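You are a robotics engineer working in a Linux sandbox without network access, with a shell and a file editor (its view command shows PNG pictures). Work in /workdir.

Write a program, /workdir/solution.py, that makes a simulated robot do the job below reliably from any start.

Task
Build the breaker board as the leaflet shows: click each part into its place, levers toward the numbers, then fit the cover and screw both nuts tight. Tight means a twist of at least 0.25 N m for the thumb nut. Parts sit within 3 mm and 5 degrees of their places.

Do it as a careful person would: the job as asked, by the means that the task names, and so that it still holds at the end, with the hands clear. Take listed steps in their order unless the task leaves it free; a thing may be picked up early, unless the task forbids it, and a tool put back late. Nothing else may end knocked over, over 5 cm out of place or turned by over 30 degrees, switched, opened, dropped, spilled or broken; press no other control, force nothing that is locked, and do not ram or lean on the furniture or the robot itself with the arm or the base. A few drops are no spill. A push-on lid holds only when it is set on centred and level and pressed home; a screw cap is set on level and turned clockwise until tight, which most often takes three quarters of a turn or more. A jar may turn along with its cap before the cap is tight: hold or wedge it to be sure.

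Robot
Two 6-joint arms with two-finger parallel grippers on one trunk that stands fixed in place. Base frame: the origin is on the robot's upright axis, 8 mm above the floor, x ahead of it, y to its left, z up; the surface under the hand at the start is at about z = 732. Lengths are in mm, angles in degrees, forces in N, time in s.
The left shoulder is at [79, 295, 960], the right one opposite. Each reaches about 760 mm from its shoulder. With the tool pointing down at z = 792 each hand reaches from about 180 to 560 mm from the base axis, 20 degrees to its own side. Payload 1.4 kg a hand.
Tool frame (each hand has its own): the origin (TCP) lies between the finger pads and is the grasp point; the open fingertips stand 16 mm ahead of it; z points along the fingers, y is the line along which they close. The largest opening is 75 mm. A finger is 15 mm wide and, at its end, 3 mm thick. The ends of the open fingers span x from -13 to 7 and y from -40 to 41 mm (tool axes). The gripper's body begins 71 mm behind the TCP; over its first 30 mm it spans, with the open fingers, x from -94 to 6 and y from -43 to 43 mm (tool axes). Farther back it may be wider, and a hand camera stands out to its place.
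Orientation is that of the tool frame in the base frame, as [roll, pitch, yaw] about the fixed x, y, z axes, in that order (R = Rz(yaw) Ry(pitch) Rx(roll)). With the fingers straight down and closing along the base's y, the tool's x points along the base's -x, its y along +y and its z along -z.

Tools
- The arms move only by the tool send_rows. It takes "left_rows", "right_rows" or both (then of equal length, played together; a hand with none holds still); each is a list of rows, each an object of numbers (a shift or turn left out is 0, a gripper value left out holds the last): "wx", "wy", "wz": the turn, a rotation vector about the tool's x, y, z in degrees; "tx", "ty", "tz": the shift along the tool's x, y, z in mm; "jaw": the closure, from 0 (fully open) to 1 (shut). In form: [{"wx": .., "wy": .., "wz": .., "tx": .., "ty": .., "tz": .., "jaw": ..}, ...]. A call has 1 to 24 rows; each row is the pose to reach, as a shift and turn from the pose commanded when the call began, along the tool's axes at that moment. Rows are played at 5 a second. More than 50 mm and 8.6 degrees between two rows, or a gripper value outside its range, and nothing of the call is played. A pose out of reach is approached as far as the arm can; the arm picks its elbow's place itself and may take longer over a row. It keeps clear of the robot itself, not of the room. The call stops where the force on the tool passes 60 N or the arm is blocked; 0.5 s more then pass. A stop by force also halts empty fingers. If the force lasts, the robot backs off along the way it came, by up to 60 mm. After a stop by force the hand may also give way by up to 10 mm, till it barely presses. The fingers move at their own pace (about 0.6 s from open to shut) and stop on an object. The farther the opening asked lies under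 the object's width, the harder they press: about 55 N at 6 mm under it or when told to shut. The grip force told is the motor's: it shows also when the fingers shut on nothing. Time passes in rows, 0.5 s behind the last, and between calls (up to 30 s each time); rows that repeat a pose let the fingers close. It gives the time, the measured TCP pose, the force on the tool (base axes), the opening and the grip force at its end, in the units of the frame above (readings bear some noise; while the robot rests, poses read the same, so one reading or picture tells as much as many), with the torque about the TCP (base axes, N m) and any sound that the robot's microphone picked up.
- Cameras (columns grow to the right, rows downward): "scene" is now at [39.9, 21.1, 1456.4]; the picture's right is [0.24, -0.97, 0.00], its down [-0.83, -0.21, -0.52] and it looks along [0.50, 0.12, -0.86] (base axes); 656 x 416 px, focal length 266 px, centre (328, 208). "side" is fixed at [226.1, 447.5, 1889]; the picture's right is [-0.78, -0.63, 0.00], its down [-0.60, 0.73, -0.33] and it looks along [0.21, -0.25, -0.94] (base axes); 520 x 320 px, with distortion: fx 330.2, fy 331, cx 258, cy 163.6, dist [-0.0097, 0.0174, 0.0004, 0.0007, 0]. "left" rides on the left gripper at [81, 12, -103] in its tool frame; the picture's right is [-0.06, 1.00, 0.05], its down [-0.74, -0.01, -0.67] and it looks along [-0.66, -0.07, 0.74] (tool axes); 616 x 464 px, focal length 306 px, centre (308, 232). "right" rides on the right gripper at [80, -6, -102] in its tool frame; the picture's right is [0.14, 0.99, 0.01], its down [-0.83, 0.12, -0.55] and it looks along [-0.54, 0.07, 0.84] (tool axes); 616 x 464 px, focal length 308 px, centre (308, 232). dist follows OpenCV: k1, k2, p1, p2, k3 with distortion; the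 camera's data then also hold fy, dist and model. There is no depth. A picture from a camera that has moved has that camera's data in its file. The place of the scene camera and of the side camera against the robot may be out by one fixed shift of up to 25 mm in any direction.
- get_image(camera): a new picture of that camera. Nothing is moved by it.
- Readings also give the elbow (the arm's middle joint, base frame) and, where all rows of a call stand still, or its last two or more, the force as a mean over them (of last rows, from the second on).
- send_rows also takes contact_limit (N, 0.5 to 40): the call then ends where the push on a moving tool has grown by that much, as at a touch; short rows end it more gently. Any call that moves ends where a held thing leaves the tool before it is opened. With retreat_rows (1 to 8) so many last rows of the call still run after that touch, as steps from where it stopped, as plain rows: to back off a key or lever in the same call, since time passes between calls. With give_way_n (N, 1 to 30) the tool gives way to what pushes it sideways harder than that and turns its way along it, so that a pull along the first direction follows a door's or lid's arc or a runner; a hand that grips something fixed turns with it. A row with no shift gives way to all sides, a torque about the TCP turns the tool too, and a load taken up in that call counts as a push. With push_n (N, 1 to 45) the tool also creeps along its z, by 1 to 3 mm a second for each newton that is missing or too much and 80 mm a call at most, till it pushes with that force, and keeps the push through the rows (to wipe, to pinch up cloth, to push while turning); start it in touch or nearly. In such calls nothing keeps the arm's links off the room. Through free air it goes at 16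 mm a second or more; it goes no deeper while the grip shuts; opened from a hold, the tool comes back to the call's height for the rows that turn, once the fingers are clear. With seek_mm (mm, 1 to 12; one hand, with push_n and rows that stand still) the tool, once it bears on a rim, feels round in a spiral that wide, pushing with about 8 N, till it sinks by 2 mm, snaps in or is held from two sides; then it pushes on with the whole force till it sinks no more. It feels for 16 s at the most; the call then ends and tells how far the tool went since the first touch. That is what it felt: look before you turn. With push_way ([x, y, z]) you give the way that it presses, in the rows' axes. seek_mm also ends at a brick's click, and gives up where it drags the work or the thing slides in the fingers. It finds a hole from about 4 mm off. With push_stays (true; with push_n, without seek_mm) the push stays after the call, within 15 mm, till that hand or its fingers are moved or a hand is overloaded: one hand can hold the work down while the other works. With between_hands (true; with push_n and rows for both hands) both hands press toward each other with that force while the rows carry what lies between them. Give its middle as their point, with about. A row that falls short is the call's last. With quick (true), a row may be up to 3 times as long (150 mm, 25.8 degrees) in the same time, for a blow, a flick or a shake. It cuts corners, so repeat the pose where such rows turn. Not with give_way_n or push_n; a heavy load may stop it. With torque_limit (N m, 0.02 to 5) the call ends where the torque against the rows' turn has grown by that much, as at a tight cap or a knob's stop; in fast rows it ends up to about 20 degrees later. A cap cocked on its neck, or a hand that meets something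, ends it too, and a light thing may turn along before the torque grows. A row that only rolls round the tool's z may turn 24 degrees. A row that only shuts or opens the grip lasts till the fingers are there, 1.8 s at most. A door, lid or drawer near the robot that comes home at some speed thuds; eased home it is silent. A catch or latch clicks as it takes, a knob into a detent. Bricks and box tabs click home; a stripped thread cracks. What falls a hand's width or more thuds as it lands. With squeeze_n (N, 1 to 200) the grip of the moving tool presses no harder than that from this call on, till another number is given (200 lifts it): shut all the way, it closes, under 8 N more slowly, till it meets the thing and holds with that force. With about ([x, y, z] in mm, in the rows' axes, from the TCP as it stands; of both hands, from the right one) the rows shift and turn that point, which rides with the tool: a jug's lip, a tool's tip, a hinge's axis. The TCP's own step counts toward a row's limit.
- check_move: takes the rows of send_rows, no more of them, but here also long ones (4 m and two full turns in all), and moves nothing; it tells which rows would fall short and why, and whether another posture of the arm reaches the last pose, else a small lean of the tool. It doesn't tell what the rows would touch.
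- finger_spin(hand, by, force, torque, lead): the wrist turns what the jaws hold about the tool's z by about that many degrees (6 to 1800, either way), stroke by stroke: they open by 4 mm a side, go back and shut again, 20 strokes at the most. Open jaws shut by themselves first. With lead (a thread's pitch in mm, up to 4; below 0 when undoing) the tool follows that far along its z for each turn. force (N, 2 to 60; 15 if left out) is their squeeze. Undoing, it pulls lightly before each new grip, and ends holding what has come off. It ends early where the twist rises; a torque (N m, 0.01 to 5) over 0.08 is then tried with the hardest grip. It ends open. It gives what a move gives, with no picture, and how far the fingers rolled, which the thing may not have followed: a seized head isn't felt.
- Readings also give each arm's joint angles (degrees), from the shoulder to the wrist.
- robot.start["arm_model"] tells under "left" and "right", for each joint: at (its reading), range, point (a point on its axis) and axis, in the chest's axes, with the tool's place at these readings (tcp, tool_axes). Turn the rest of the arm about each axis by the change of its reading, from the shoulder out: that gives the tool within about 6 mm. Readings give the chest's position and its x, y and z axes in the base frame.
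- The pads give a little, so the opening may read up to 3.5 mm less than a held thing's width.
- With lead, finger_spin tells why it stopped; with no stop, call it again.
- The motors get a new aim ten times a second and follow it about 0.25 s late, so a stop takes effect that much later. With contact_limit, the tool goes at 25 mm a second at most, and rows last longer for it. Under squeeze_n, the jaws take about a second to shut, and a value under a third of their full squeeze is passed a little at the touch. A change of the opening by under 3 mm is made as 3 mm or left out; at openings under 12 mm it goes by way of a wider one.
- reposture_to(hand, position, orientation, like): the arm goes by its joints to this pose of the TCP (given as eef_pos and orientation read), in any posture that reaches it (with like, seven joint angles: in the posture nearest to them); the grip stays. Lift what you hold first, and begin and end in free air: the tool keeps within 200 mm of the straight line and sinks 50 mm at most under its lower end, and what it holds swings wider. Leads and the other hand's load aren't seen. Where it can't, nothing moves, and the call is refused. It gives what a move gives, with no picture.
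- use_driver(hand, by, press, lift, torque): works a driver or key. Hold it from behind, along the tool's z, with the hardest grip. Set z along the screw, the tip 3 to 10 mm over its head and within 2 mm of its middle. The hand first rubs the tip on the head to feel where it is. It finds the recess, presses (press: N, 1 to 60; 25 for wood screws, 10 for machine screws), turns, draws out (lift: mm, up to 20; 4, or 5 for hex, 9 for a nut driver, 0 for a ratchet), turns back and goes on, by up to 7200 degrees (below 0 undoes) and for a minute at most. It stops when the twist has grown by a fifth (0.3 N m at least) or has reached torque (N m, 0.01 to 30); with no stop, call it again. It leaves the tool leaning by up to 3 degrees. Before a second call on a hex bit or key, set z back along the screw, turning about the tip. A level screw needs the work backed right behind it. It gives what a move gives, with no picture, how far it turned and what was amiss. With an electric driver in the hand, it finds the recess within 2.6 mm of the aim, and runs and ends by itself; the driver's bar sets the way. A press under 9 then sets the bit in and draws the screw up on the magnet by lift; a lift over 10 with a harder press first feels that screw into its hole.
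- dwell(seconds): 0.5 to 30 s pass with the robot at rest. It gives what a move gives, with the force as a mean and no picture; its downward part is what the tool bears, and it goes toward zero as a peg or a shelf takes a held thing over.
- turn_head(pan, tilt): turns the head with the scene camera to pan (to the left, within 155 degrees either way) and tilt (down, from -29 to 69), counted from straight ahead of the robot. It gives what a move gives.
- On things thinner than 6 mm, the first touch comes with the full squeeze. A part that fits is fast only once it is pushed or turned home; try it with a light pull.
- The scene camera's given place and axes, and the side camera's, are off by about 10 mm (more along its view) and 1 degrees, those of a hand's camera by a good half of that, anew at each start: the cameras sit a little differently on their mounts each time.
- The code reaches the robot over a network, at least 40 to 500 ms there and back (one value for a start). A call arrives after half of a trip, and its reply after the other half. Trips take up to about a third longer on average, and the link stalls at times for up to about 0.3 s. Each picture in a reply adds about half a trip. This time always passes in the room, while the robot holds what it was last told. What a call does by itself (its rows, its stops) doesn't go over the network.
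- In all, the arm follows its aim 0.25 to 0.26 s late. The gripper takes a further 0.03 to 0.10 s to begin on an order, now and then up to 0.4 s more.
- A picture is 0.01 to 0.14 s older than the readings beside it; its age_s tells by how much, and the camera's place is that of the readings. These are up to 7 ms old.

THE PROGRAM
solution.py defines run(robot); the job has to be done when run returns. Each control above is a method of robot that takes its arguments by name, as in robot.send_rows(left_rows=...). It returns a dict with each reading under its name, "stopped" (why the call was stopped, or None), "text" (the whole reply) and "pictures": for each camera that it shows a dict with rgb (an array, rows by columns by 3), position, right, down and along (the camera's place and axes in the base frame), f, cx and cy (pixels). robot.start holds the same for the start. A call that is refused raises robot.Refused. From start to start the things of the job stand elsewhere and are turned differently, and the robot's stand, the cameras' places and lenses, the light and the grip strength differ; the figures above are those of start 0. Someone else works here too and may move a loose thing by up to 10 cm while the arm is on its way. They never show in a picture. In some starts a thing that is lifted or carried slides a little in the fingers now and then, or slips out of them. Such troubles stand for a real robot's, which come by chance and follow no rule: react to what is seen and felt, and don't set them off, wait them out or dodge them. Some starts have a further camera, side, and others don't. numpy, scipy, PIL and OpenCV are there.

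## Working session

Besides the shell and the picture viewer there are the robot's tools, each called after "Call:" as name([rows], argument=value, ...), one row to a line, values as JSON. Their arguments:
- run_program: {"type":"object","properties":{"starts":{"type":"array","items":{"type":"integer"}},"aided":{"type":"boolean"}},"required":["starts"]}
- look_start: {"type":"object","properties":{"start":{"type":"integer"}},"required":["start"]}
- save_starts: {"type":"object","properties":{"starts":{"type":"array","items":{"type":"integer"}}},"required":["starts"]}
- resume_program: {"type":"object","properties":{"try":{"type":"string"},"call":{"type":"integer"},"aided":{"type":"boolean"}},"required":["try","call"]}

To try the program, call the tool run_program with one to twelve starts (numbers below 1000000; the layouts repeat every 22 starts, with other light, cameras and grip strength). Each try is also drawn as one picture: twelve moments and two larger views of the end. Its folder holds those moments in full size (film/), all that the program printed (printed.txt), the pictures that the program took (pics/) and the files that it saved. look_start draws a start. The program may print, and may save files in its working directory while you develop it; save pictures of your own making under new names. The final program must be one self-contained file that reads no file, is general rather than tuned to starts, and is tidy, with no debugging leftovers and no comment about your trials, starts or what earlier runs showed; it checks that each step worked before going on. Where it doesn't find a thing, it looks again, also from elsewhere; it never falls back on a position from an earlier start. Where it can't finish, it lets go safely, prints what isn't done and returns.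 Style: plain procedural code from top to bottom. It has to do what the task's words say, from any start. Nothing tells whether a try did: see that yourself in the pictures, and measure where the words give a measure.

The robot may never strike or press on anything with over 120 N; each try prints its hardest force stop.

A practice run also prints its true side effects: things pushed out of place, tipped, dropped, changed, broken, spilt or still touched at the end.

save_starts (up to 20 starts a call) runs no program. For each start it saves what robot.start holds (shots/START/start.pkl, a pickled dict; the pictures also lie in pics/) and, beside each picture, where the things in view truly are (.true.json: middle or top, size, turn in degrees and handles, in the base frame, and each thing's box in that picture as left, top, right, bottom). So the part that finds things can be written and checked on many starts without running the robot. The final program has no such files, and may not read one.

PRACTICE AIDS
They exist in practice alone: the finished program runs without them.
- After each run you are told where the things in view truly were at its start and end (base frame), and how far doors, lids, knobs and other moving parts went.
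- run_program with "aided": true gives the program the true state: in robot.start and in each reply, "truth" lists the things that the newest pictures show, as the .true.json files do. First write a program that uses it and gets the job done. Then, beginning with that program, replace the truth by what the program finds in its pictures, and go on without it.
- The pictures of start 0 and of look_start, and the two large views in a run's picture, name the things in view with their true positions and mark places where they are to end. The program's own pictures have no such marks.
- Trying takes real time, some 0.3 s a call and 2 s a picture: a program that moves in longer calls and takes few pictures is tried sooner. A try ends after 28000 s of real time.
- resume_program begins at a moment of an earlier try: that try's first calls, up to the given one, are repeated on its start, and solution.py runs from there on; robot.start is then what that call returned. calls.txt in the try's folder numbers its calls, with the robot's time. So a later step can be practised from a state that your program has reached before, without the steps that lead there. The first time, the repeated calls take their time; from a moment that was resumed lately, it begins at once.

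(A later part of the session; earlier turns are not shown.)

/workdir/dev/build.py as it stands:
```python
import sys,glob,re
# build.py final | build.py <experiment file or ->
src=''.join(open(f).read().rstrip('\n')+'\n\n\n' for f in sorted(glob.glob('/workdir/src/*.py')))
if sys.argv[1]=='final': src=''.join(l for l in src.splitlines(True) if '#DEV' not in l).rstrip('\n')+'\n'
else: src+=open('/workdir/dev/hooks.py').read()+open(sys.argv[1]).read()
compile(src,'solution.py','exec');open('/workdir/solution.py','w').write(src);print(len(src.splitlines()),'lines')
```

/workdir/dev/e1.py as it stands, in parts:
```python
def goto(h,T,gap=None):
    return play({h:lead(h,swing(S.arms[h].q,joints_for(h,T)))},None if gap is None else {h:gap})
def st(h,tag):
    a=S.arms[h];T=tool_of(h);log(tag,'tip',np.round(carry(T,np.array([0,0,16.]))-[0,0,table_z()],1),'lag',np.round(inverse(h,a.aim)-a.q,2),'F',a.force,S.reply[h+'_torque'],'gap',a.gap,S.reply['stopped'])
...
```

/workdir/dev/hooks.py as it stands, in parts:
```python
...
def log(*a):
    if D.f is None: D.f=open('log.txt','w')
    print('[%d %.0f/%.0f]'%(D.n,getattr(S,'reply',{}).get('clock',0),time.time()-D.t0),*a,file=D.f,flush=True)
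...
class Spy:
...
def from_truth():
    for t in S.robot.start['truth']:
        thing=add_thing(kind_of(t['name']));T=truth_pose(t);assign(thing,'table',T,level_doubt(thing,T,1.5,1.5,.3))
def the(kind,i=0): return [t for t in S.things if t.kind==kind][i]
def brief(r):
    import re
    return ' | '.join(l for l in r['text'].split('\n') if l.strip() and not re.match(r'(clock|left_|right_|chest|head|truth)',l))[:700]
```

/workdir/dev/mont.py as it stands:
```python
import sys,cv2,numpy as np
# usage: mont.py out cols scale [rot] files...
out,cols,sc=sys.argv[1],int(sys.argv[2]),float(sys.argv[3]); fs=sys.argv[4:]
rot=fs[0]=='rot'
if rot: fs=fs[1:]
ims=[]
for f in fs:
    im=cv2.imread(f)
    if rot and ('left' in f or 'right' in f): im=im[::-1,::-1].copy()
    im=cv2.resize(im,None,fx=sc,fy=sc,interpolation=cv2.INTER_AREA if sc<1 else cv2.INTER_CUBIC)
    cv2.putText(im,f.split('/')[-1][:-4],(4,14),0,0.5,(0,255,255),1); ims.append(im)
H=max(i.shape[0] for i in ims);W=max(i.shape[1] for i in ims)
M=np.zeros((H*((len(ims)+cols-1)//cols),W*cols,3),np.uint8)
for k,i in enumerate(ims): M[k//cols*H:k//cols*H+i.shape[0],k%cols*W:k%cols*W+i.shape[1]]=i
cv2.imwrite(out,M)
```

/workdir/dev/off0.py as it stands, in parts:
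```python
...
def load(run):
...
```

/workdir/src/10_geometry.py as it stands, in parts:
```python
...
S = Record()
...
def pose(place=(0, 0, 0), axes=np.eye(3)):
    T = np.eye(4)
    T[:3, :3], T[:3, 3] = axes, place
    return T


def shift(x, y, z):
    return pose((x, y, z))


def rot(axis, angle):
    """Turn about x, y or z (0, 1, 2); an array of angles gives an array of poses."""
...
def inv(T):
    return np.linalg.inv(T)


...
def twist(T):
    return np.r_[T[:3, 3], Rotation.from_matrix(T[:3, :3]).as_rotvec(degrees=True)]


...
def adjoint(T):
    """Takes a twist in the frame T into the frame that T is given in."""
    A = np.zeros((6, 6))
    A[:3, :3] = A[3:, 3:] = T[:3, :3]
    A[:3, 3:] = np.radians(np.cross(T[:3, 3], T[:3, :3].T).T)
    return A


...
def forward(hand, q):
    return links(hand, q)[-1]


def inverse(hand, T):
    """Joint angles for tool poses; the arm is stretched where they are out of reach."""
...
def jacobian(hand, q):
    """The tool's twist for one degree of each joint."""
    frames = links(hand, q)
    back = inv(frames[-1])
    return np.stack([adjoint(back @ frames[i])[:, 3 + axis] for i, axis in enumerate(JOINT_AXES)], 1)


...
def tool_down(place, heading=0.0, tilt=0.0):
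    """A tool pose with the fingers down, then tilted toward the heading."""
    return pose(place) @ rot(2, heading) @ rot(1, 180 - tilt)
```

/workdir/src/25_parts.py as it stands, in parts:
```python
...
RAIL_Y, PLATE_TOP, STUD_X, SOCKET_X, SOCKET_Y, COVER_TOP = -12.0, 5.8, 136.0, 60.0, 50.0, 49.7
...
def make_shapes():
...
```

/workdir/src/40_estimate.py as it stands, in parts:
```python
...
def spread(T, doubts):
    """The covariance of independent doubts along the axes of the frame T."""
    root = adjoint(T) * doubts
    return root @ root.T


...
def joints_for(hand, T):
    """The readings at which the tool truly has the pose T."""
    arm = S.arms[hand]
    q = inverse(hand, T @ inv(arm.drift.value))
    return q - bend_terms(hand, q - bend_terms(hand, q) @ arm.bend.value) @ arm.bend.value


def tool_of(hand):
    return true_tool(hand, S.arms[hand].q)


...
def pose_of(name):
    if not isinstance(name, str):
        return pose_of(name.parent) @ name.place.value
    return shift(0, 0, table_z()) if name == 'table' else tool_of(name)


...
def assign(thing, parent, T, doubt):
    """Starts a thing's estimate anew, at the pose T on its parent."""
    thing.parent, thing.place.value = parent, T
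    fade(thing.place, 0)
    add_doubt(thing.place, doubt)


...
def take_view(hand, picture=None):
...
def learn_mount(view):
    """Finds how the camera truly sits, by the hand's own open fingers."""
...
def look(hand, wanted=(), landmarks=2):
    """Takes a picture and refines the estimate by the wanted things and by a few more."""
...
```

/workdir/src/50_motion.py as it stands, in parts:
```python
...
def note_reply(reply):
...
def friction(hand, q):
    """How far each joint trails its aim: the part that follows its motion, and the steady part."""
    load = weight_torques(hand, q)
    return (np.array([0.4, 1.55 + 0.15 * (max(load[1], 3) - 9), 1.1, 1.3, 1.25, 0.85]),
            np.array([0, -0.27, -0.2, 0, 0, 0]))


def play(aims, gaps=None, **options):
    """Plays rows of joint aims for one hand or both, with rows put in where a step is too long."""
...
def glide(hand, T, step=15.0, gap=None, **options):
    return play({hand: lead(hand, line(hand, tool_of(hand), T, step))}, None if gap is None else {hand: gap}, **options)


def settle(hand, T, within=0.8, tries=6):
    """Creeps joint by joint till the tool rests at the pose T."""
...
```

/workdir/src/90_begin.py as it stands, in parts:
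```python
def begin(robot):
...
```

```bash
cd /workdir && grep -c 'fit.* OK' runs/007_start3/log.txt; grep -v 'fit.* OK' runs/007_start3/log.txt | cut -c1-420 | tr -s ' '
```

```text
28
[2 2/2] mount 0.9171151603028925 [ 0.56 1.55 8.61 -0.01 0.27 0.32]
[3 2/3] fit 2 neutral bar None
[5 6/6] mount 0.982471963396922 [-0.18 1.36 8.8 -0.13 0.45 0.1 ]
[6 6/7] fit 4 plug breaker None
[8 8/9] mount 0.35089292386715865 [-0.18 1.31 8.82 -0.15 0.45 0.1 ]
[9 8/10] fit 6 light breaker None
[9 8/10] left [-0.53 -2.09 1.47 -2.28 0.87 0.24 0.1 0.03 0.27 -0.01] 0.9930759032881546 747.7349877645385
[12 13/14] mount 0.9831869244187844 [-2.57 -5.9 -3.05 0.25 -0.09 -0.46]
[15 17/18] mount 0.9613418870357188 [-2.24 -5.82 -3.15 0.3 -0.11 -0.28]
[18 20/21] mount 0.24048823355178958 [-2.32 -5.9 -3.14 0.26 -0.08 -0.29]
[19 20/22] right [ 0.12 -0.8 0.5 -0.82 -0.94 2.56 0.07 0.03 0.21 -0.04] 0.9927704618734181 744.846364609407
[20 22/23] true 0.9966666666666667 [745.0, 816.0]
[22 27/26] settle [-4.1 0.9 -0.4 0.1 -0.9 0. ] [ 0.19 -0.08 -0.15 -0.68 -0.14 0.19]
[23 28/27] settle [ 0.3 1.9 0.2 -0.3 0.2 0. ] [ 0.16 0.14 -0.16 0.22 0.25 0.17]
[24 29/28] settle [ 0.3 0.7 1.5 0.2 0.1 -0.1] [ 0.18 0.2 0.05 -0.16 -0.15 0.08]
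[25 30/29] settle [ 0.1 1.1 -0.1 -0.1 0.1 0. ] [ 0.09 0.04 -0.09 0.14 0.15 0.1 ]
[26 31/30] settle [ 0.2 -0.4 0.5 0.1 -0. 0.1] [-0.05 0.02 0.1 -0.13 -0.05 0.06]
[26 31/30] above tip [390.4 130.3 10.5] lag [ 0.46 -0.29 -1.08 0.97 0.95 -0.04] F [-3.2 -0.1 -1.2] [-0.11, -0.03, -0.01] gap 0.0 None
[26 31/30] left hand would fall short: row 1 (row 1: joint 2 at its end (1 is at the shoulder); short by 525.0 mm and 0.0 degrees; no clear posture reaches the last pose from here)
[26 31/30] every row is in reach
[27 33/31] 6 tip [388.6 130.1 5.1] lag [ 0.05 1.61 0.6 -1.13 0.05 0.06] F [ 0.8 -0.1 2.5] [0.09, 0.11, -0.01] gap 0.0 None
[28 34/32] 4 tip [389.3 130. 3.5] lag [ 0.03 1.71 0.54 -0.98 0.05 0.04] F [ 0.9 -0.8 3.6] [0.06, 0.11, 0.01] gap 0.0 None
[29 35/34] 2 tip [389.4 129.8 3. ] lag [ 0.04 1.87 0.66 -1.25 0.05 0.06] F [ 0.7 -0.1 4. ] [-0.06, 0.12, 0.01] gap 0.0 None
[30 37/35] 0 tip [389.3 129.8 2.7] lag [ 0.05 2.1 0.69 -1.51 0.05 0.06] F [-0.4 -0.7 5.2] [-0.01, 0.17, 0.03] gap 0.0 None
[31 38/36] -2 tip [389.3 129.8 2.6] lag [ 0.05 2.34 0.76 -1.82 0.05 0.06] F [-0.7 -0.2 6.8] [0.03, 0.14, 0.0] gap 0.0 None
[32 40/36] -4 tip [389.3 129.7 2.6] lag [ 0.06 2.59 0.84 -2.15 0.05 0.07] F [-0.1 0.5 6.3] [-0.03, 0.16, 0.04] gap 0.0 None
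[33 41/38] -8 tip [389.2 129.6 2.5] lag [ 0.08 3.1 0.95 -2.77 0.05 0.09] F [-0.1 0.4 8.9] [0.02, 0.17, 0.03] gap 0.0 None
[34 42/39] -15 tip [389.3 130. 2.3] lag [ 0.01 4.01 1.09 -3.82 0.05 0.13] F [-2. 1. 13.2] [0.0, 0.09, 0.02] gap 0.0 None
[35 44/40] -25 tip [389.5 129.5 2.3] lag [ 0.07 5.12 1.45 -5.74 0.05 0.09] F [-6.9 3.4 19.9] [-0.08, -0.12, 0.0] gap 0.0 None
[36 45/41] -35 tip [389.5 129.2 2. ] lag [ 0.14 6.1 1.6 -7.87 -0.04 0.15] F [-5.1 2. 23.5] [-0.05, -0.05, 0.03] gap 0.0 None
[37 46/43] -50 tip [389.7 129.1 1.8] lag [ 0.1 7.38 2.16 -11.5 0.06 0.11] F [-5.2 2.9 29.4] [-0.23, -0.33, 0.02] gap 0.0 None
[38 48/44] -35 tip [389.6 129.4 2.2] lag [ 0.11 5.29 3.01 -9.36 -0.03 0.12] F [ 1.9 -1.2 23.3] [-0.02, -0.24, -0.03] gap 0.0 None
[39 49/45] -20 tip [389.4 129.5 2.5] lag [ 0.11 3.65 3. -6.47 -0.04 0.13] F [ 4.1 -2. 17.9] [0.01, -0.19, -0.06] gap 0.0 None
[40 51/46] -10 tip [389.2 129.5 2.8] lag [ 0.13 2.57 2.39 -4.58 -0.04 0.15] F [ 5. -2.8 13.4] [0.05, -0.09, -0.05] gap 0.0 None
[41 52/47] 0 tip [389.1 129.1 3. ] lag [ 0.2 1.29 2.11 -3.03 -0.04 0.11] F [ 5.9 -2.9 8.3] [0.04, -0.1, -0.02] gap 0.0 None
[42 53/48] 10 tip [389.3 129.3 3.3] lag [ 0.16 0.16 1.6 -1.3 -0.04 0.08] F [ 5.7 -3.7 5.2] [-0.05, -0.19, -0.04] gap 0.0 None
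[43 55/49] settle [-4.2 0. -0. -0.1 -0.4 0. ] [-0.06 0.44 -0.89 0.04 0.15 -0.04]
[44 56/50] settle [-3.1 1.3 0.2 0.1 -0.3 -0.3] [ 0.23 0.34 -0.64 -0.02 -0.05 -0.05]
[45 57/51] settle [ 0.9 0.3 0.2 -0. 0.1 0. ] [ 0.02 -0.06 0.19 -0.04 0.05 0.04]
[46 58/51] settle [-1.4 1. -0.2 -0. -0.1 -0.1] [ 0.13 0.13 -0.34 0.09 0.05 0.04]
[47 59/52] settle [-2.4 0. -0.4 -0. -0.4 0. ] [-0.02 0.05 -0.28 -0.18 0.05 0. ]
[48 60/53] settle [-0.7 0.5 -0.5 -0.1 -0.1 0. ] [ 0.05 -0.03 -0.12 0.03 0.05 0.07]
[49 61/54] up tip [390.4 129.7 20.2] lag [ 0.24 -0.24 -1.35 -0.01 -0. -0.07] F [-1.3 0.7 -1.8] [0.02, 0.04, -0.03] gap 0.0 None
[50 64/56] contact tip [388.2 129.9 3.4] lag [ 0.1 7.71 0.96 -7.78 0.16 0.03] F [-0.2 -1.1 2.2] [0.01, -0.13, -0.03] gap 0.0 stopped in row 6 (left hand): the force on the tool changed by as much as was asked; the commanded pose now lies on the row's line, as far along as the tool got
[50 64/56] left joints allow a turn about the tool's z of: [120.0, -120.0] | stopped in row 6 (left hand): the force on the tool changed by as much as was asked; the commanded pose now lies on the row's line, as far along as the tool got
[51 65/57] repost tip [382.8 133.2 4.9] lag [ 0.04 -1.74 -1.18 1.4 0.06 -0.04] F [-1.4 0.1 -3.6] [-0.06, -0.09, 0.05] gap 0.0 None
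[51 65/57] 
[52 66/57] settle [ 0.3 -0.2 0.6 0. -0.1 0.1] [-0.02 -0.09 0.3 -0.33 -0.05 0.1 ]
[52 66/57] low tip [390.3 130. 3.6] lag [ 0.19 1.5 -1. -1.63 0.84 -0.32] F [-7.6 3.7 2.7] [-0.01, 0.13, -0.02] gap 0.0 None
[53 69/60] push tip [390.4 129.5 1.6] lag [ 0.29 -0.09 1.19 -3.63 0.76 -0.22] F [-8.3 3.6 30.6] [-0.28, -0.44, -0.05] gap 0.0 None
[53 69/60] left joints allow a turn about the tool's z of: [120.0, -120.0]
[54 71/61] still tip [390.4 129.5 1.6] lag [ 0.29 -0.09 1.19 -3.63 0.76 -0.22] F [-7.9 3.8 29.9] [-0.26, -0.41, 0.01] gap 0.0 None
[54 71/61] left joints allow a turn about the tool's z of: [120.0, -120.0]
[55 72/63] up tip [392.9 128.1 10.5] lag [ 0.16 -7.48 -4.32 10.3 -0.76 0.82] F [ 6.1 -3.3 -1.7] [0.06, -0.05, 0.08] gap 0.0 None
[56 74/63] repost tip [400.1 124.8 91.1] lag [ 0. -0.85 -0.36 3.41 0.03 -0.08] F [-0.3 -0.2 -0.7] [-0.08, -0.13, 0.01] gap 0.0 None
[56 74/63] 
[59 78/67] settle [-4.7 0.2 -0.8 -0.2 -1. -0.1] [-0.07 -0.21 -0.08 -0.76 0.19 -0.16]
[60 79/68] settle [-0. -0.7 -0.3 0.1 0.1 -0.1] [-0.07 -0.01 -0.08 0.16 -0.04 -0.15]
[61 79/69] settle [-1.4 -1.1 -1.7 -0.2 0.1 -0.1] [-0.24 -0.05 -0.48 0.61 0.24 -0.31]
[62 80/69] settle [ 1.1 -1.8 -0. 0.1 0.3 0. ] [-0.24 0.02 -0.01 0.27 0.03 -0.2 ]
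[63 82/70] settle [-0. -1.5 0.1 -0.1 -0. -0.1] [-0.24 -0. 0.03 -0.05 0.13 -0.3 ]
[64 82/71] settle [ 0.2 -1.4 -0. 0. -0. -0.1] [-0.18 -0.05 0.08 -0.05 0.02 -0.25]
[65 83/72] settle [-1.1 1.3 -0.3 -0.1 -0.1 -0.2] [ 0.14 0.03 -0.23 0.08 0.06 -0.03]
[66 84/72] settle [-1. -0.7 -0.3 -0. -0.2 0.1] [-0.14 -0.07 -0.04 -0.1 0.05 -0.01]
[68 86/74] grip tip [455.4 256. 18.5] lag [-0.06 -0.09 0.12 -0.23 0. -0.06] F [0.3 0.9 0. ] [0.0, 0.01, 0.02] gap 25.0 None
[68 86/74] left joints allow a turn about the tool's z of: [120.0, -120.0]
[69 88/76] pull tip [444.6 254.3 18.9] lag [-0.54 -2.5 1.17 2.71 1.33 -0.63] F [11.6 -0.1 -5.5] [-0.04, 0.33, -0.01] gap 10.7 None
[69 88/76] left joints allow a turn about the tool's z of: [120.0, -120.0] [422.59 256.82 779.88] [439.56 255.18 779.03]
[70 90/79] pull tip [412.5 252.3 17.7] lag [-0.17 -2.39 0.75 5.64 0.88 0.19] F [ 9. -2.1 -2.3] [0.15, -0.14, 0.0] gap 10.9 None
[70 90/79] left joints allow a turn about the tool's z of: [120.0, -120.0] [392.59 256.82 779.88] [407.52 253.1 777.81]
[71 92/81] pull tip [384. 251.7 17.4] lag [-0.23 -2.66 1.18 5.54 0.29 0.48] F [ 9.1 -3.1 -5.1] [0.25, -0.11, 0.09] gap 10.9 None
[71 92/81] left joints allow a turn about the tool's z of: [120.0, -120.0] [362.59 256.82 779.88] [378.98 252.63 777.51]
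[73 94/85] lift tip [372.2 256.4 25.3] lag [ 0.43 -3.54 -1.4 4.08 0.8 -0.7 ] F [ 2.1 -1.1 -14. ] [0.26, -0.14, -0.13] gap 11.0 None
[75 96/87] lift tip [364.1 256.8 37.8] lag [ 0.13 -3.42 -2.16 3.34 -1.33 0.5 ] F [ 2. -1.4 -13.6] [0.4, -0.08, 0.04] gap 11.0 None
[77 98/90] lift tip [362.1 257.3 26.6] lag [ 0.2 2.49 1.19 -3.91 -1.19 -0.98] F [-1. 1.4 10.7] [-0.2, 0.13, -0.05] gap 10.9 None
```

```bash
cd /workdir
sed -n '1,/^def run/p' dev/e1.py | head -n -1 >> dev/hooks.py
cat >> src/50_motion.py <<'E'
STIFFNESS = np.radians([80.0, 80.0, 80.0, 10.5, 10.5, 10.5])


def straining(hand, q, force, point=(0, 0, 0)):
    """How far the joints' aims must lie ahead for the tool to bear on a point of its frame with a force."""
    force = forward(hand, q)[:3, :3].T @ force
    slopes = adjoint(inv(pose(point))) @ jacobian(hand, q)
    return np.degrees(slopes[:3].T @ force) / 1000 / STIFFNESS


def set_jaws(hand, gap, squeeze=200):
    note_reply(S.robot.send_rows(**{hand + '_rows': [{'jaw': float(1 - gap / 75)}]}, squeeze_n=squeeze))
    return S.arms[hand].gap
E
cat > dev/e2.py <<'E'
def rel(m,pl,seat): return twist(inv(pose_of(pl)@seat)@pose_of(m))
def pick(h,m,G,gap):
    opts=[G,G@rot(2,180)];G=min(opts,key=lambda g:abs(inverse(h,pose_of(m)@g)[5]))
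    W=lambda up:shift(0,0,up)@pose_of(m)@G
    goto(h,W(110),gap);look(h,[m]);glide(h,W(35));look(h,[m]);settle(h,W(35),1.5);glide(h,W(0),8);settle(h,W(0),1.5);look(h,[m]);settle(h,W(0),1.5)
    play({h:[S.arms[h].q+friction(h,S.arms[h].q)[1]]});set_jaws(h,0);st(h,'gripped')
    assign(m,h,inv(tool_of(h))@pose_of(m),spread(G,[1.5,2,1,2,2,2]));log('held',twist(m.place.value@G));look(h,[m]);log('held',twist(m.place.value@G))
    glide(h,shift(0,0,110)@tool_of(h));look(h,[m]);log('held',twist(m.place.value@G));return G
def push(h,m,T,F,n=2):
    q=joints_for(h,T);drag,sag=friction(h,q);way=np.clip((joints_for(h,shift(0,0,-5)@T)-q)/.3,-1,1)
    return play({h:[q+sag+drag*way+straining(h,q,np.array([0,0,-F]),m.place.value[:3,3])]*n})
def run(robot):
    begin(Spy(robot));from_truth()
    h='left';a=S.arms[h]
    for p,yaw,tilt,gap in(([330,330,980],10,0,75),([330,200,960],-35,0,50)):
        goto(h,tool_down(p,yaw,tilt),gap);learn_mount(take_view(h));look(h,(),4)
    goto(h,tool_down([420,200,900],-20))
    for j,stp in((0,.03),(2,.04),(3,.06)):
        q=a.q.copy();drag,sag=friction(h,q);out=[];e=np.eye(6)[j]
        for i in range(22):
            play({h:[q+sag+e*(drag[j]+i*stp)]});out.append(a.q[j]-q[j])
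        log('creep',j,np.array(out))
    pl=the('plate')
    for name,x,offs in(('surge arrester',-30,[(0,0),(2,0),(-2,0),(0,2.5),(0,-2.5),(0,5),(0,0)]),('stove breaker',-10,[(0,0)])):
        m=the(name);G=pick(h,m,tool_down([0,0,62*S.scale],90),65)
        seat=pose(np.array([x,RAIL_Y,PLATE_TOP])*S.scale)
        if abs(inverse(h,pose_of(pl)@seat@G)[5])>110: seat=seat@rot(2,180)
        W=lambda dx,dy,up:pose_of(pl)@seat@shift(dx,dy,up)@inv(m.place.value)
        goto(h,W(0,0,100));look(h,[m,pl],0)
        for dx,dy in offs:
            if name[1]=='t':
                glide(h,W(0,0,80));settle(h,W(0,0,80))
            glide(h,W(dx,dy,17),10);settle(h,W(dx,dy,15),1.5);look(h,[m,pl],0);settle(h,W(dx,dy,14));log('ABOVE',dx,dy,rel(m,pl,seat))
            glide(h,W(dx,dy,0),3);log('down',rel(m,pl,seat),a.force,brief(S.reply)[68:]);look(h,[m,pl],0);log('SEEN',rel(m,pl,seat))
        for F in(4,8,12,16,22,30,40):
            r=push(h,m,tool_of(h),F);log('push',F,rel(m,pl,seat),a.force,brief(r)[68:],[k for k in r if 'sound' in k])
        look(h,[m,pl],0);log('SEEN',rel(m,pl,seat))
        T=tool_of(h);q=a.q.copy();drag,sag=friction(h,q)
        for F in(0,6,10):
            r=play({h:[q+sag+straining(h,q,np.array([0,0,F]))]*2});log('pull',F,rel(m,pl,seat),a.force,brief(r)[68:])
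        look(h,[m,pl],0);log('SEEN',rel(m,pl,seat));play({h:[q+sag]})
        set_jaws(h,60);assign(m,pl,inv(pose_of(pl))@pose_of(m),np.eye(6)*.5);glide(h,shift(0,0,60)@tool_of(h));look(h,[m,pl],0);log('END',rel(m,pl,seat));glide(h,shift(0,0,60)@tool_of(h))
E
python3 dev/build.py dev/e2.py
```

```text
1001 lines
```

Call:
run_program(starts=[3], aided=true)

```text
start 3: the program ran to its end; ended at 515 s after 343 calls; force stops 2, the hardest at 68 N; side effects: none; picture: runs/008_start3/film.png
truly, at the start (base frame, mm): breaker board back plate middle [514.0, 135.0, 780.0], turned -68.0 degrees; breaker board cover middle [465.0, 485.0, 779.0], turned -94.0 degrees; main switch middle [496.0, -396.0, 764.0], turned 41.0 degrees; earth leakage unit middle [191.0, 490.0, 764.0], turned -83.0 degrees; surge arrester middle [302.0, 327.0, 781.0], turned -100.0 degrees; stove circuit breaker middle [311.0, 366.0, 781.0], turned 88.0 degrees; geyser circuit breaker middle [470.0, -192.0, 781.0], turned -108.0 degrees; plug circuit breaker middle [574.0, -337.0, 781.0], turned 76.0 degrees; plug circuit breaker middle [514.0, -92.0, 781.0], turned 104.0 degrees; light circuit breaker middle [378.0, -318.0, 781.0], turned -133.0 degrees; light circuit breaker middle [569.0, -154.0, 781.0], turned 96.0 degrees; blanking module middle [324.0, 501.0, 754.0], turned 50.0 degrees; neutral bar middle [279.0, 206.0, 751.0], turned -120.0 degrees; earth bar middle [285.0, -170.0, 751.0], turned 148.0 degrees; thumb nut middle [567.0, -217.0, 752.0], turned 8.0 degrees; thumb nut middle [316.0, 37.0, 752.0], turned 81.0 degrees
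truly, at the end (base frame, mm): breaker board back plate middle [284.0, 194.0, 780.0], turned -54.0 degrees; breaker board cover middle [457.0, 550.0, 779.0], turned -97.0 degrees; main switch middle [496.0, -396.0, 764.0], turned 41.0 degrees; earth leakage unit middle [191.0, 490.0, 764.0], turned -83.0 degrees; surge arrester middle [232.0, 392.0, 763.0], turned -172.0 degrees; stove circuit breaker middle [311.0, 415.0, 754.0], turned -25.0 degrees; geyser circuit breaker middle [470.0, -192.0, 781.0], turned -108.0 degrees; plug circuit breaker middle [574.0, -337.0, 781.0], turned 76.0 degrees; plug circuit breaker middle [514.0, -92.0, 781.0], turned 104.0 degrees; light circuit breaker middle [378.0, -318.0, 781.0], turned -133.0 degrees; light circuit breaker middle [569.0, -154.0, 781.0], turned 96.0 degrees; blanking module middle [324.0, 501.0, 754.0], turned 50.0 degrees; neutral bar middle [203.0, 154.0, 751.0], turned -54.0 degrees; earth bar middle [285.0, -170.0, 751.0], turned 148.0 degrees; thumb nut middle [567.0, -217.0, 752.0], turned 8.0 degrees; thumb nut middle [282.0, 31.0, 752.0], turned 77.0 degrees
```

```bash
cd /workdir && grep -c 'fit.* OK' runs/008_start3/log.txt; grep -c settle runs/008_start3/log.txt; grep -v 'fit.* OK\|settle' runs/008_start3/log.txt | cut -c1-220 | tr -s ' '
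```

```text
35
136
[3 2/3] fit 2 neutral bar None
[6 6/8] fit 4 plug breaker None
[29 30/24] creep 0 [0.07 0.06 0.06 0.06 0.06 0.06 0.06 0.06 0.06 0.06 0.08 0.18 0.18 0.18 0.18 0.25 0.26 0.22 0.26 0.26 0.51 0.52]
[51 52/39] creep 2 [0.07 0.17 0.35 0.35 0.36 0.37 0.37 0.65 0.53 0.53 0.53 0.53 0.54 0.58 0.58 0.67 0.67 0.67 0.71 0.68 0.68 0.7 ]
[73 74/56] creep 3 [0.33 0.42 0.4 0.4 0.4 0.4 0.41 0.84 1.05 1.05 1.07 1.07 0.93 0.93 0.93 0.93 0.93 1.38 1.49 1.49 1.49 1.49]
[96 99/81] gripped tip [302.5 327.5 133.1] lag [ 3.59 3.8 11.36 -18.56 -5.5 4.39] F [-1.9 1.1 -2.6] [-0.1, -0.11, -0.08] gap 0.0 None
[96 99/81] held [-5.4 -8.68 86.89 6.22 -4.4 0.66]
[97 99/82] held [-5.8 -7.66 85.9 6. -3.51 0.91]
[99 101/85] fit 9 surge arrester no m0.07 n155 s1.5 [0.6 0. 0.1 0. 0. 0. ]
[99 101/85] held [-5.77 -7.67 85.87 6.01 -3.49 0.92]
[101 102/87] fit 10 surge arrester no m0.18 n159 s14.1 [ 2.1 -0.7 0.6 -0.5 -0.3 0.5]
[110 119/100] fit 11 surge arrester no m0.01 n159 s0.0 [ 0.1 -0. 0. -0. 0. 0. ]
[110 119/100] fit 11 plate None
[116 131/108] ABOVE 0 0 [-927.37 111.96 106.3 16.21 61.68 -2.51]
[128 192/151] down [-135.36 20.4 -76.37 2.33 11.31 -3.64] [-4.1 7.7 4.6] ps so far: 1, the hardest at 67 N
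[129 192/152] fit 12 surge arrester no m0.00 n78 s0.0 [ 0. 0. 0. 0. -0. -0.]
[129 192/152] SEEN [-143.4 16.98 -80.73 1.92 11.72 -3.59]
[137 205/164] fit 13 surge arrester no m0.17 n158 s0.6 [-0.4 0.1 -0.1 -0. 0. -0.1]
[137 205/164] fit 13 plate None
[143 213/170] ABOVE 2 0 [-191.1 -247.05 -102.26 3.48 -2.31 -0.46]
[149 222/177] down [ -6.06 -13.57 30.92 5.11 -2.61 -0.88] [-11.3 3.4 -5. ] so far: 1, the hardest at 67 N
[150 222/178] fit 14 surge arrester no m0.11 n158 s0.3 [ 0.2 0.2 -0.1 -0. -0.1 -0.1]
[150 222/178] SEEN [ -4.25 -13.66 30.69 5.37 -3.01 -1.19]
[158 231/185] fit 15 surge arrester no m0.05 n152 s0.0 [ 0.1 0.1 0. -0. -0. -0. ]
[158 231/185] fit 15 plate no m0.58 n19 s4.3 [ 2.5 3.2 10.7 0.9 -0.8 0.1]
[164 240/192] ABOVE -2 0 [-196.97 -250.08 -114.43 2.26 -1.74 0.19]
[170 249/198] down [ 4.57 10.33 44.69 7.33 -6.05 0.06] [ 5.2 -1.8 1.3] s so far: 1, the hardest at 67 N
[171 249/199] fit 16 surge arrester no m0.10 n152 s0.1 [-0. -0.2 0.1 -0.1 -0.1 -0. ]
[171 249/199] SEEN [ 4.93 8.63 44.33 7.37 -6.09 -0.52]
[179 258/207] fit 17 surge arrester no m0.19 n152 s0.8 [ 0.5 0.2 0. -0.1 -0.2 0. ]
[179 258/207] fit 17 plate no m0.01 n19 s0.0 [-0. -0.1 -0.3 -0. 0. -0. ]
[185 267/213] ABOVE 0 2.5 [-192.11 -246.15 -126.33 3.08 -2.49 0.03]
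[191 276/220] down [15.39 19.72 35.38 7.73 -6.6 0.14] [10.9 -2.4 2.6] so far: 1, the hardest at 67 N
[192 276/221] fit 18 surge arrester no m0.03 n160 s0.0 [ 0. -0. -0. -0. 0. 0.]
[192 276/221] SEEN [15.29 19.76 33.93 7.89 -6.6 -0.22]
[200 286/229] fit 19 surge arrester no m0.20 n159 s2.5 [-1. -0.2 0.1 0. 0.2 -0. ]
[200 286/229] fit 19 plate None
[206 295/235] ABOVE 0 -2.5 [-193.52 -254.45 -134.65 1.03 -1.11 -0.29]
[212 310/247] down [29.21 23.8 24.34 8.03 -6.97 0.27] [ 3. -1.1 2.3] so far: 1, the hardest at 67 N
[213 310/248] fit 20 surge arrester no m0.01 n160 s0.0 [-0. 0. -0. 0. 0. -0.]
[213 310/248] SEEN [30.18 24.33 23.08 8.2 -7.13 -0.09]
[221 319/255] fit 21 surge arrester no m0.14 n158 s0.1 [-0. 0.1 0.1 0.1 -0. 0.1]
[221 319/255] fit 21 plate no m0.55 n17 s2.0 [-4. -0.1 -4.8 -0.4 0.4 0.3]
[227 328/261] ABOVE 0 5 [-170.31 -222.93 -134.17 1.77 -1.53 -0.07]
[232 347/275] down [45.34 50.49 16.6 10.58 -8.62 0.38] [-8.4 1.5 -2.1] 2: joint 4 at its end (1 is at the shoulder); short by 4.0 mm and 0.0 degrees) | left joints allow a turn about the tool's z of: [0.0, -70.0] | s
[233 347/276] fit 22 surge arrester no m0.05 n156 s0.3 [-0. -0.3 0.1 0.1 -0. -0. ]
[233 347/276] SEEN [46.09 52.44 15. 10.93 -8.63 0.31]
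[241 356/284] fit 23 surge arrester no m0.00 n159 s0.0 [-0. 0. -0. 0. 0. 0.]
[247 365/289] ABOVE 0 0 [ -94.66 -127.46 -99.96 0.42 -0.61 0.44]
[250 380/301] down [ 78.76 96.66 22.81 18.54 -14.48 0.72] [12.8 -4.2 1.6] ps so far: 1, the hardest at 67 N
[251 380/302] fit 24 surge arrester no m0.10 n158 s0.8 [-0.1 0.7 -0. 0.3 0.2 0.1]
[251 380/302] SEEN [ 77.08 95.56 22.94 18.43 -14.41 0.54]
[252 382/303] push 4 [146.1 182.19 65.92 33.8 -26.73 0.72] [12.5 -3.5 1.5] ps so far: 1, the hardest at 67 N []
[253 384/304] push 8 [180.42 226.09 76.77 40.59 -31.98 0.77] [-8.4 2.8 0.2] ps so far: 1, the hardest at 67 N []
[254 385/305] push 12 [200.84 247.81 17.4 39.48 -30.93 0.56] [-10.4 3.2 -0.7] s so far: 1, the hardest at 67 N []
[255 386/306] push 16 [206.3 253.7 24.9 40.31 -31.44 0.6 ] [-11.1 3.8 0.3] 1: the arm is stretched; short by 30.0 mm and 4.0 degrees) | left joints allow a turn about the tool's z of: [0.0, 0.0] | stops so fa
[256 387/307] push 22 [201.19 247.44 14.9 38.85 -30.36 0.56] [-6.4 1.4 1.2] 1: the arm is stretched; short by 16.0 mm and 4.0 degrees) | left joints allow a turn about the tool's z of: [0.0, -70.0] | stops so far
[257 388/307] push 30 [196.44 240.87 4.86 37.65 -29.36 0.55] [0.8 0.6 1.2] 1: the arm is stretched; short by 16.0 mm and 4.0 degrees) | left joints allow a turn about the tool's z of: [0.0, 0.0] | stops so far: 1, 
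[258 389/308] push 40 [190.18 233.01 -7.63 36. -28.06 0.52] [-9.1 3.4 1. ] 1: the arm is stretched; short by 21.0 mm and 6.0 degrees) | left joints allow a turn about the tool's z of: [0.0, -70.0] | stops so far
[259 389/309] fit 25 surge arrester no m0.15 n155 s0.1 [ 0. -0. -0. -0. -0.1 -0.2]
[259 389/309] fit 25 plate None
[259 389/309] SEEN [190.18 233.01 -7.63 36. -28.06 0.52]
[260 393/311] pull 0 [119.49 170.85 508.73 95.74 -77.62 4.78] [ 6.3 -1.8 0.7] ps so far: 1, the hardest at 67 N
[261 394/313] pull 6 [ 80.86 123.68 563.3 102.18 -83.46 5.17] [ 6.8 -2.3 0.5] ps so far: 1, the hardest at 67 N
[262 396/313] pull 10 [ 53.68 88.82 595.05 106.53 -87.28 5.15] [ 6. -1.6 0.4] ps so far: 1, the hardest at 67 N
[263 396/315] fit 26 surge arrester no m0.03 n159 s0.1 [ 0.2 -0.1 -0.1 -0.1 -0.1 -0.1]
[263 396/315] fit 26 plate None
[263 396/315] SEEN [ 53.68 88.82 595.05 106.53 -87.28 5.15]
[267 400/318] fit 27 surge arrester no m0.00 n104 s0.0 [ 0.4 0.1 -0. 0. -0. -0. ]
[267 400/318] fit 27 plate None
[267 400/318] END [106.47 155.19 530.07 97.77 -79.76 5.1 ]
[271 404/322] fit 28 plate None
[271 404/322] fit 28 surge arrester no m0.00 n163 s0.0 [-0.1 0.1 0. 0. -0. -0. ]
[271 404/322] fit 28 cover None
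[271 404/322] fit 28 stove breaker None
[274 411/327] fit 29 cover None
[274 411/327] fit 29 stove breaker None
[289 439/354] fit 30 plate no m0.00 n67 s0.1 [ 0.4 -0.4 -0.3 -0. -0. -0. ]
[289 439/355] fit 30 stove breaker None
[297 454/368] gripped tip [307.1 215.6 169.1] lag [ 5.75 8.15 11.89 -31.35 29.88 -26.62] F [-1.1 1.2 -2.7] [0.09, -0.08, -0.03] gap 0.0 None
[297 454/368] held [ 4.94 175.12 -42.44 -53.92 -14.91 -4.07]
[298 454/369] fit 31 plate no m0.00 n117 s0.0 [-0. -0.1 -0.1 -0. 0. 0. ]
[298 454/369] fit 31 neutral bar no m0.05 n129 s0.0 [ 0.1 0.1 -0. 0. -0. 0. ]
[298 454/369] fit 31 cover None
[298 454/369] fit 31 stove breaker None
[298 454/369] held [ 4.94 175.12 -42.44 -53.92 -14.91 -4.07]
[300 456/371] fit 32 plate no m0.00 n116 s0.0 [ 0.1 0.1 0. 0. 0. -0. ]
[300 456/371] fit 32 neutral bar no m0.05 n129 s0.0 [ 0. -0.1 0. 0. -0. 0. ]
[300 456/372] fit 32 cover None
[300 456/372] fit 32 stove breaker None
[300 456/372] held [ 4.94 175.12 -42.44 -53.92 -14.91 -4.07]
[302 461/376] fit 33 stove breaker None
[302 461/376] fit 33 plate no m0.00 n346 s0.0 [-0.1 -0.1 -0.1 -0. 0. 0. ]
[318 482/392] fit 34 stove breaker None
[318 482/392] fit 34 plate no m0.00 n346 s0.0 [-0.1 -0.1 -0. -0. 0. 0. ]
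[324 490/398] ABOVE 0 0 [21.63 28.98 0.89 2.2 -1.59 0.42]
[325 493/400] down [ 11.5 13.9 113.45 -3.3 2.5 0.43] [-12.3 0.9 -3.7] s so far: 2, the hardest at 68 N
[326 493/401] fit 35 stove breaker None
[326 493/401] fit 35 plate no m0.00 n206 s0.0 [ 0.3 -0.3 -0. -0. -0. -0. ]
[326 493/401] SEEN [ 11.5 13.9 113.45 -3.3 2.5 0.43]
[327 495/402] push 4 [ 11.26 14.07 164.7 -6.56 4.87 0.48] [-0.9 -1.8 -1. ] 2: the arm can't take that pose from this posture; short by 23.0 mm and 1.0 degrees) | left joints allow a turn about the tool's z of: [0
[328 496/403] push 8 [ 17.53 22.3 164.53 -5.13 3.81 0.48] [ 0. -0.1 -2.5] 1: the arm can't take that pose from this posture; short by 31.0 mm and 2.0 degrees) | left joints allow a turn about the tool's z of: [0
[329 497/404] push 12 [ 27.76 29.05 151.26 -3.34 1.74 -0.42] [ 8.5 -2.3 2.1] so far: 2, the hardest at 68 N []
[330 498/405] push 16 [ 36.86 26.7 123.11 -2.75 -0.16 -2.38] [ 8.6 -1.1 0.5] s so far: 2, the hardest at 68 N []
[331 500/406] push 22 [42.22 7.17 78.2 -5.57 -0.97 -5.59] [12.7 -0.9 2.4] ps so far: 2, the hardest at 68 N []
[332 501/407] push 30 [ 45.44 -9.75 24.67 -9.35 -0.42 -10.19] [ 5. -0.7 2.2] ps so far: 2, the hardest at 68 N []
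[333 503/408] push 40 [ 73.72 14.72 -73.25 -7.2 -2.67 -15.34] [1.4 1.1 2. ] ops so far: 2, the hardest at 68 N []
[334 503/409] fit 36 stove breaker None
[334 503/409] fit 36 plate no m0.00 n289 s0.0 [-0.1 0.3 0.1 0. 0. 0. ]
[334 503/409] SEEN [ 73.72 14.72 -73.25 -7.2 -2.67 -15.34]
[335 504/410] pull 0 [ 84.51 38.51 -56.35 -5.67 -2.48 -14.8 ] [ 8.2 -0.2 -2.2] ops so far: 2, the hardest at 68 N
[336 506/411] pull 6 [ 67.92 48.71 -45.95 -3.9 1.31 -14.62] [ 2.2 0.5 -1.5] ps so far: 2, the hardest at 68 N
[337 507/412] pull 10 [ 55.65 57.55 -35.23 -2.49 4.18 -14.35] [ 0.8 -0.3 -3.4] ps so far: 2, the hardest at 68 N
[338 507/413] fit 37 stove breaker None
[338 507/413] fit 37 plate no m0.00 n342 s0.0 [ 0.1 -0.3 -0.1 -0. -0. -0. ]
[338 507/413] SEEN [ 55.65 57.55 -35.23 -2.49 4.18 -14.35]
[342 512/418] fit 38 stove breaker None
[342 512/418] fit 38 plate no m0.00 n307 s0.0 [-0.1 0. 0. 0. 0. 0. ]
[342 512/418] END [ 74.44 43.48 -39.52 -5.29 -0.11 -14.29]
```

```bash
cd /workdir && cat > dev/lib.py <<'E'
import glob,pickle,sys,os
os.environ['OMP_NUM_THREADS']=os.environ['OPENBLAS_NUM_THREADS']='1'
for f in sorted(glob.glob('/workdir/src/*.py'))+['/workdir/dev/hooks.py']: exec(compile(open(f).read(),f,'exec'))
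def log(*a): print(*a)
def stream(fn):
    with open(fn,'rb') as f:
        while True:
            try: yield pickle.load(f)
            except Exception: return
def rundir(r): return sorted(glob.glob('/workdir/runs/%s*'%r))[0] if '_' not in r or 'start' not in r else '/workdir/runs/'+r
def read_pose(r,h): return pose(r[h+'_eef_pos'],Rotation.from_euler('xyz',r[h+'_orientation'],degrees=True).as_matrix())
S.shapes=make_shapes()
E
cat > /tmp/a.py <<'E'
exec(open('/workdir/dev/lib.py').read())
C=list(stream('runs/008_start3/calls.pkl'))
for c in C:
    if c['reply']['stopped'] or 'short' in c['reply']['text']: print(c['n'],c['reply']['stopped'],'##',brief(c['reply']),inverse('left',c['aim']['left']));break
X=[];Y=[];G=[]
for run,nmax in(('007',49),('008',c['n']-1)):
  for c in stream(f'runs/{run}_start3/calls.pkl'):
    if c['n']>nmax or c['name']!='send_rows' or 'left_rows' not in c['args']: continue
    r=c['reply'];T=read_pose(r,'left');q=inverse('left',T);J=jacobian('left',q);R=T[:3,:3]
    tau=-J.T@np.r_[R.T@r['left_wrist_force']*57.3/1000,R.T@r['left_torque']];X.append(inverse('left',c['aim']['left'])-q);Y.append(tau)
X=np.array(X);Y=np.array(Y)
for j in range(6):
    p=np.polyfit(X[:,j],Y[:,j],1);print(j,'K',p[0]*57.3,'off',p[1],'res',np.std(Y[:,j]-np.polyval(p,X[:,j])),'lagsd',X[:,j].std())
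print(np.c_[X,Y/STIFFNESS][::7])
E
python3 /tmp/a.py
```

```text
94 stopped in row 1 (left hand): the force on the tool passed its limit at 67 N (the readings are from after the stop); the commanded pose is now the measured one ## left joints allow a turn about the tool's z of: [110.0, -140.0] | stops so far: 1, the hardest at 67 N | stopped in row 1 (left hand): the force on the tool passed its limit at 67 N (the readings are from after the stop); the commanded pose is now the measured one [ 6.45 28.06 41.68 22.79 -6.5  15.94]
0 K 52.81174246640643 off -0.005497289680884079 res 0.2709757403373031 lagsd 0.41903083185598555
1 K 65.31346059847156 off 0.13501625885201213 res 1.203066394954539 lagsd 2.365073560671284
2 K 75.15009945595543 off 0.04766835886315707 res 0.6720271430929272 lagsd 1.3912565520776046
3 K 12.258656510906636 off 0.06336454359072052 res 0.862933286526519 lagsd 3.997915486465188
4 K 10.103568372565682 off 0.042536209779667315 res 0.15959722672867008 lagsd 1.217343589448335
5 K 10.326506465083513 off 0.01335614258720006 res 0.04943151852075675 lagsd 0.6135936481290315
[[  0.55   0.91   1.09  -1.53  -1.24   1.2    0.1    0.52   0.29  -2.37   0.28   0.62]
 [  0.53   1.65  -1.22   0.94   0.85  -0.08   0.19  -0.82  -2.   -10.18   0.94   0.19]
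 [  0.05   2.34   0.76  -1.82   0.05   0.06   0.13   1.51   0.51  -3.46   0.76   0.15]
 [  0.11   5.29   3.01  -9.36  -0.03   0.12   0.07   6.28   3.28  -3.55   0.06  -0.01]
 [  0.28   1.58  -1.36  -0.02   0.1    0.09  -0.11  -0.49  -1.91 -11.41  -0.42  -0.  ]
 [  0.4    1.19  -1.73  -0.99   1.22  -1.15   0.34  -1.09  -2.31 -12.47   1.47  -0.16]
 [  0.52  -0.18  -0.06  -0.03   0.13   0.23   0.12  -0.09  -0.18  -0.94   0.37   0.31]
 [  0.61  -0.15  -0.07   0.05   0.13   0.22   0.22   0.01   0.19   1.28   0.92   0.18]
 [  0.49  -0.27   0.1   -0.1    0.13   0.29   0.16  -0.46  -0.69  -2.75   0.33   0.13]
 [  0.14  -0.13   0.73   0.13  -0.01  -0.06  -0.07   0.71   1.25   5.86  -0.18  -0.08]
 [  0.08  -0.18   0.84   0.05  -0.03  -0.02  -0.05   0.62   1.23   5.9   -0.27  -0.43]
 [  0.13  -0.23   0.98  -0.05  -0.05  -0.07  -0.15   0.39   0.58   2.54  -0.44  -0.3 ]
 [  0.01  -0.21  -0.25   1.14  -0.02   0.01   0.19  -0.05   0.21   2.39   0.82   0.33]
 [  0.02  -0.29  -0.11   0.89   0.03  -0.08   0.21   0.03   0.18   1.45   0.6    0.19]
 [ -0.01  -0.3   -0.08   0.89   0.01  -0.    -0.17  -0.19  -0.09   0.67  -0.53  -0.29]
 [ -0.69   1.19  -1.21   1.03  -1.05  -0.12  -0.25  -0.35  -1.35  -6.57  -1.73  -0.23]
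 [  0.6    8.15   4.27 -15.69  -4.14   1.53   0.97   7.31   3.72 -18.46  -6.1    1.59]]
```

```bash
cd /workdir && cat > /tmp/a.py <<'E'
exec(open('/workdir/dev/lib.py').read())
import re
seen=set()
for c in stream('runs/008_start3/calls.pkl'):
    for l in c['reply']['text'].split('\n'):
        if re.match(r'(clock|left_|right_|chest|head|truth)',l): continue
        k=re.sub(r'[-\d.]+','#',l)
        if k not in seen: seen.add(k);print(c['n'],bool(c['reply']['stopped']),l[:330])
print(c['reply'].keys())
d=pickle.load(open('shots/3/start.pkl','rb'));print([ (j['range']) for j in d['arm_model']['left']['joints']] if 'joints' in d['arm_model']['left'] else d['arm_model']['left'])
E
python3 /tmp/a.py; python3 dev/mont.py v/a.png 3 .7 runs/008_start3/p000[5-7].jpg
```

```text
1 False left joints allow a turn about the tool's z of: [120.0, -120.0]
94 True stops so far: 1, the hardest at 67 N
94 True stopped in row 1 (left hand): the force on the tool passed its limit at 67 N (the readings are from after the stop); the commanded pose is now the measured one
98 False left hand out of reach, approached as far as the arm can: row 4 (row 4: joint 4 at its end (1 is at the shoulder); short by 16.0 mm and 0.0 degrees)
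106 False left hand out of reach, approached as far as the arm can: row 3 (row 3: the arm would meet the robot's body; short by 21.0 mm and 1.0 degrees)
109 False left hand out of reach, approached as far as the arm can: row 5 (row 5: the arm can't take that pose from this posture; short by 38.0 mm and 3.0 degrees)
117 False left hand out of reach, approached as far as the arm can: row 2 (row 2: the arm is stretched; short by 38.0 mm and 2.0 degrees)
dict_keys(['stopped', 'text', 'clock', 'left_eef_pos', 'left_orientation', 'left_wrist_force', 'left_torque', 'left_finger_gap', 'left_grip_force', 'left_joint angles', 'left_elbow', 'right_eef_pos', 'right_orientation', 'right_wrist_force', 'right_torque', 'right_finger_gap', 'right_grip_force', 'right_joint angles', 'right_elbow', "left joints allow a turn about the tool's z of", 'chest position', 'chest axes', 'head pan, tilt', 'stops so far'])
{'at': [11.39, 7.06, 0.0, 92.65, 79.67, 90.29, 11.09], 'range': [[-148.0, 173.0], [-88.0, 118.0], [0.0, 0.0], [2.0, 175.0], [-88.0, 88.0], [2.0, 178.0], [-118.0, 118.0]], 'point': [[60.0, 300.0, -40.9], [79.6, 296.0, 0.0], [79.6, 296.0, 0.0], [111.4, 289.6, 262.0], [358.0, 239.9, 279.8], [397.6, 232.0, 206.3], [359.3, 239.9, 170.6]], 'axis': [[0.0, 0.0, -1.0], [0.1975, 0.9803, 0.0], [0.0, 0.0, 0.0], [0.1975, 0.9803, 0.0], [0.1975, 0.9803, 0.0], [0.9802, -0.1975, 0.0109], [-0.0117, -0.0029, 0.9999]], 'slides': [False, False, False, False, False, False, False], 'tcp': [316.8, 240.5, 39.0], 'tool_axes': [[-0.9999, 0.0052, -0.0117], [0.0052, 1.0, 0.0029], [0.0117, 0.0029, -0.9999]]}
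```

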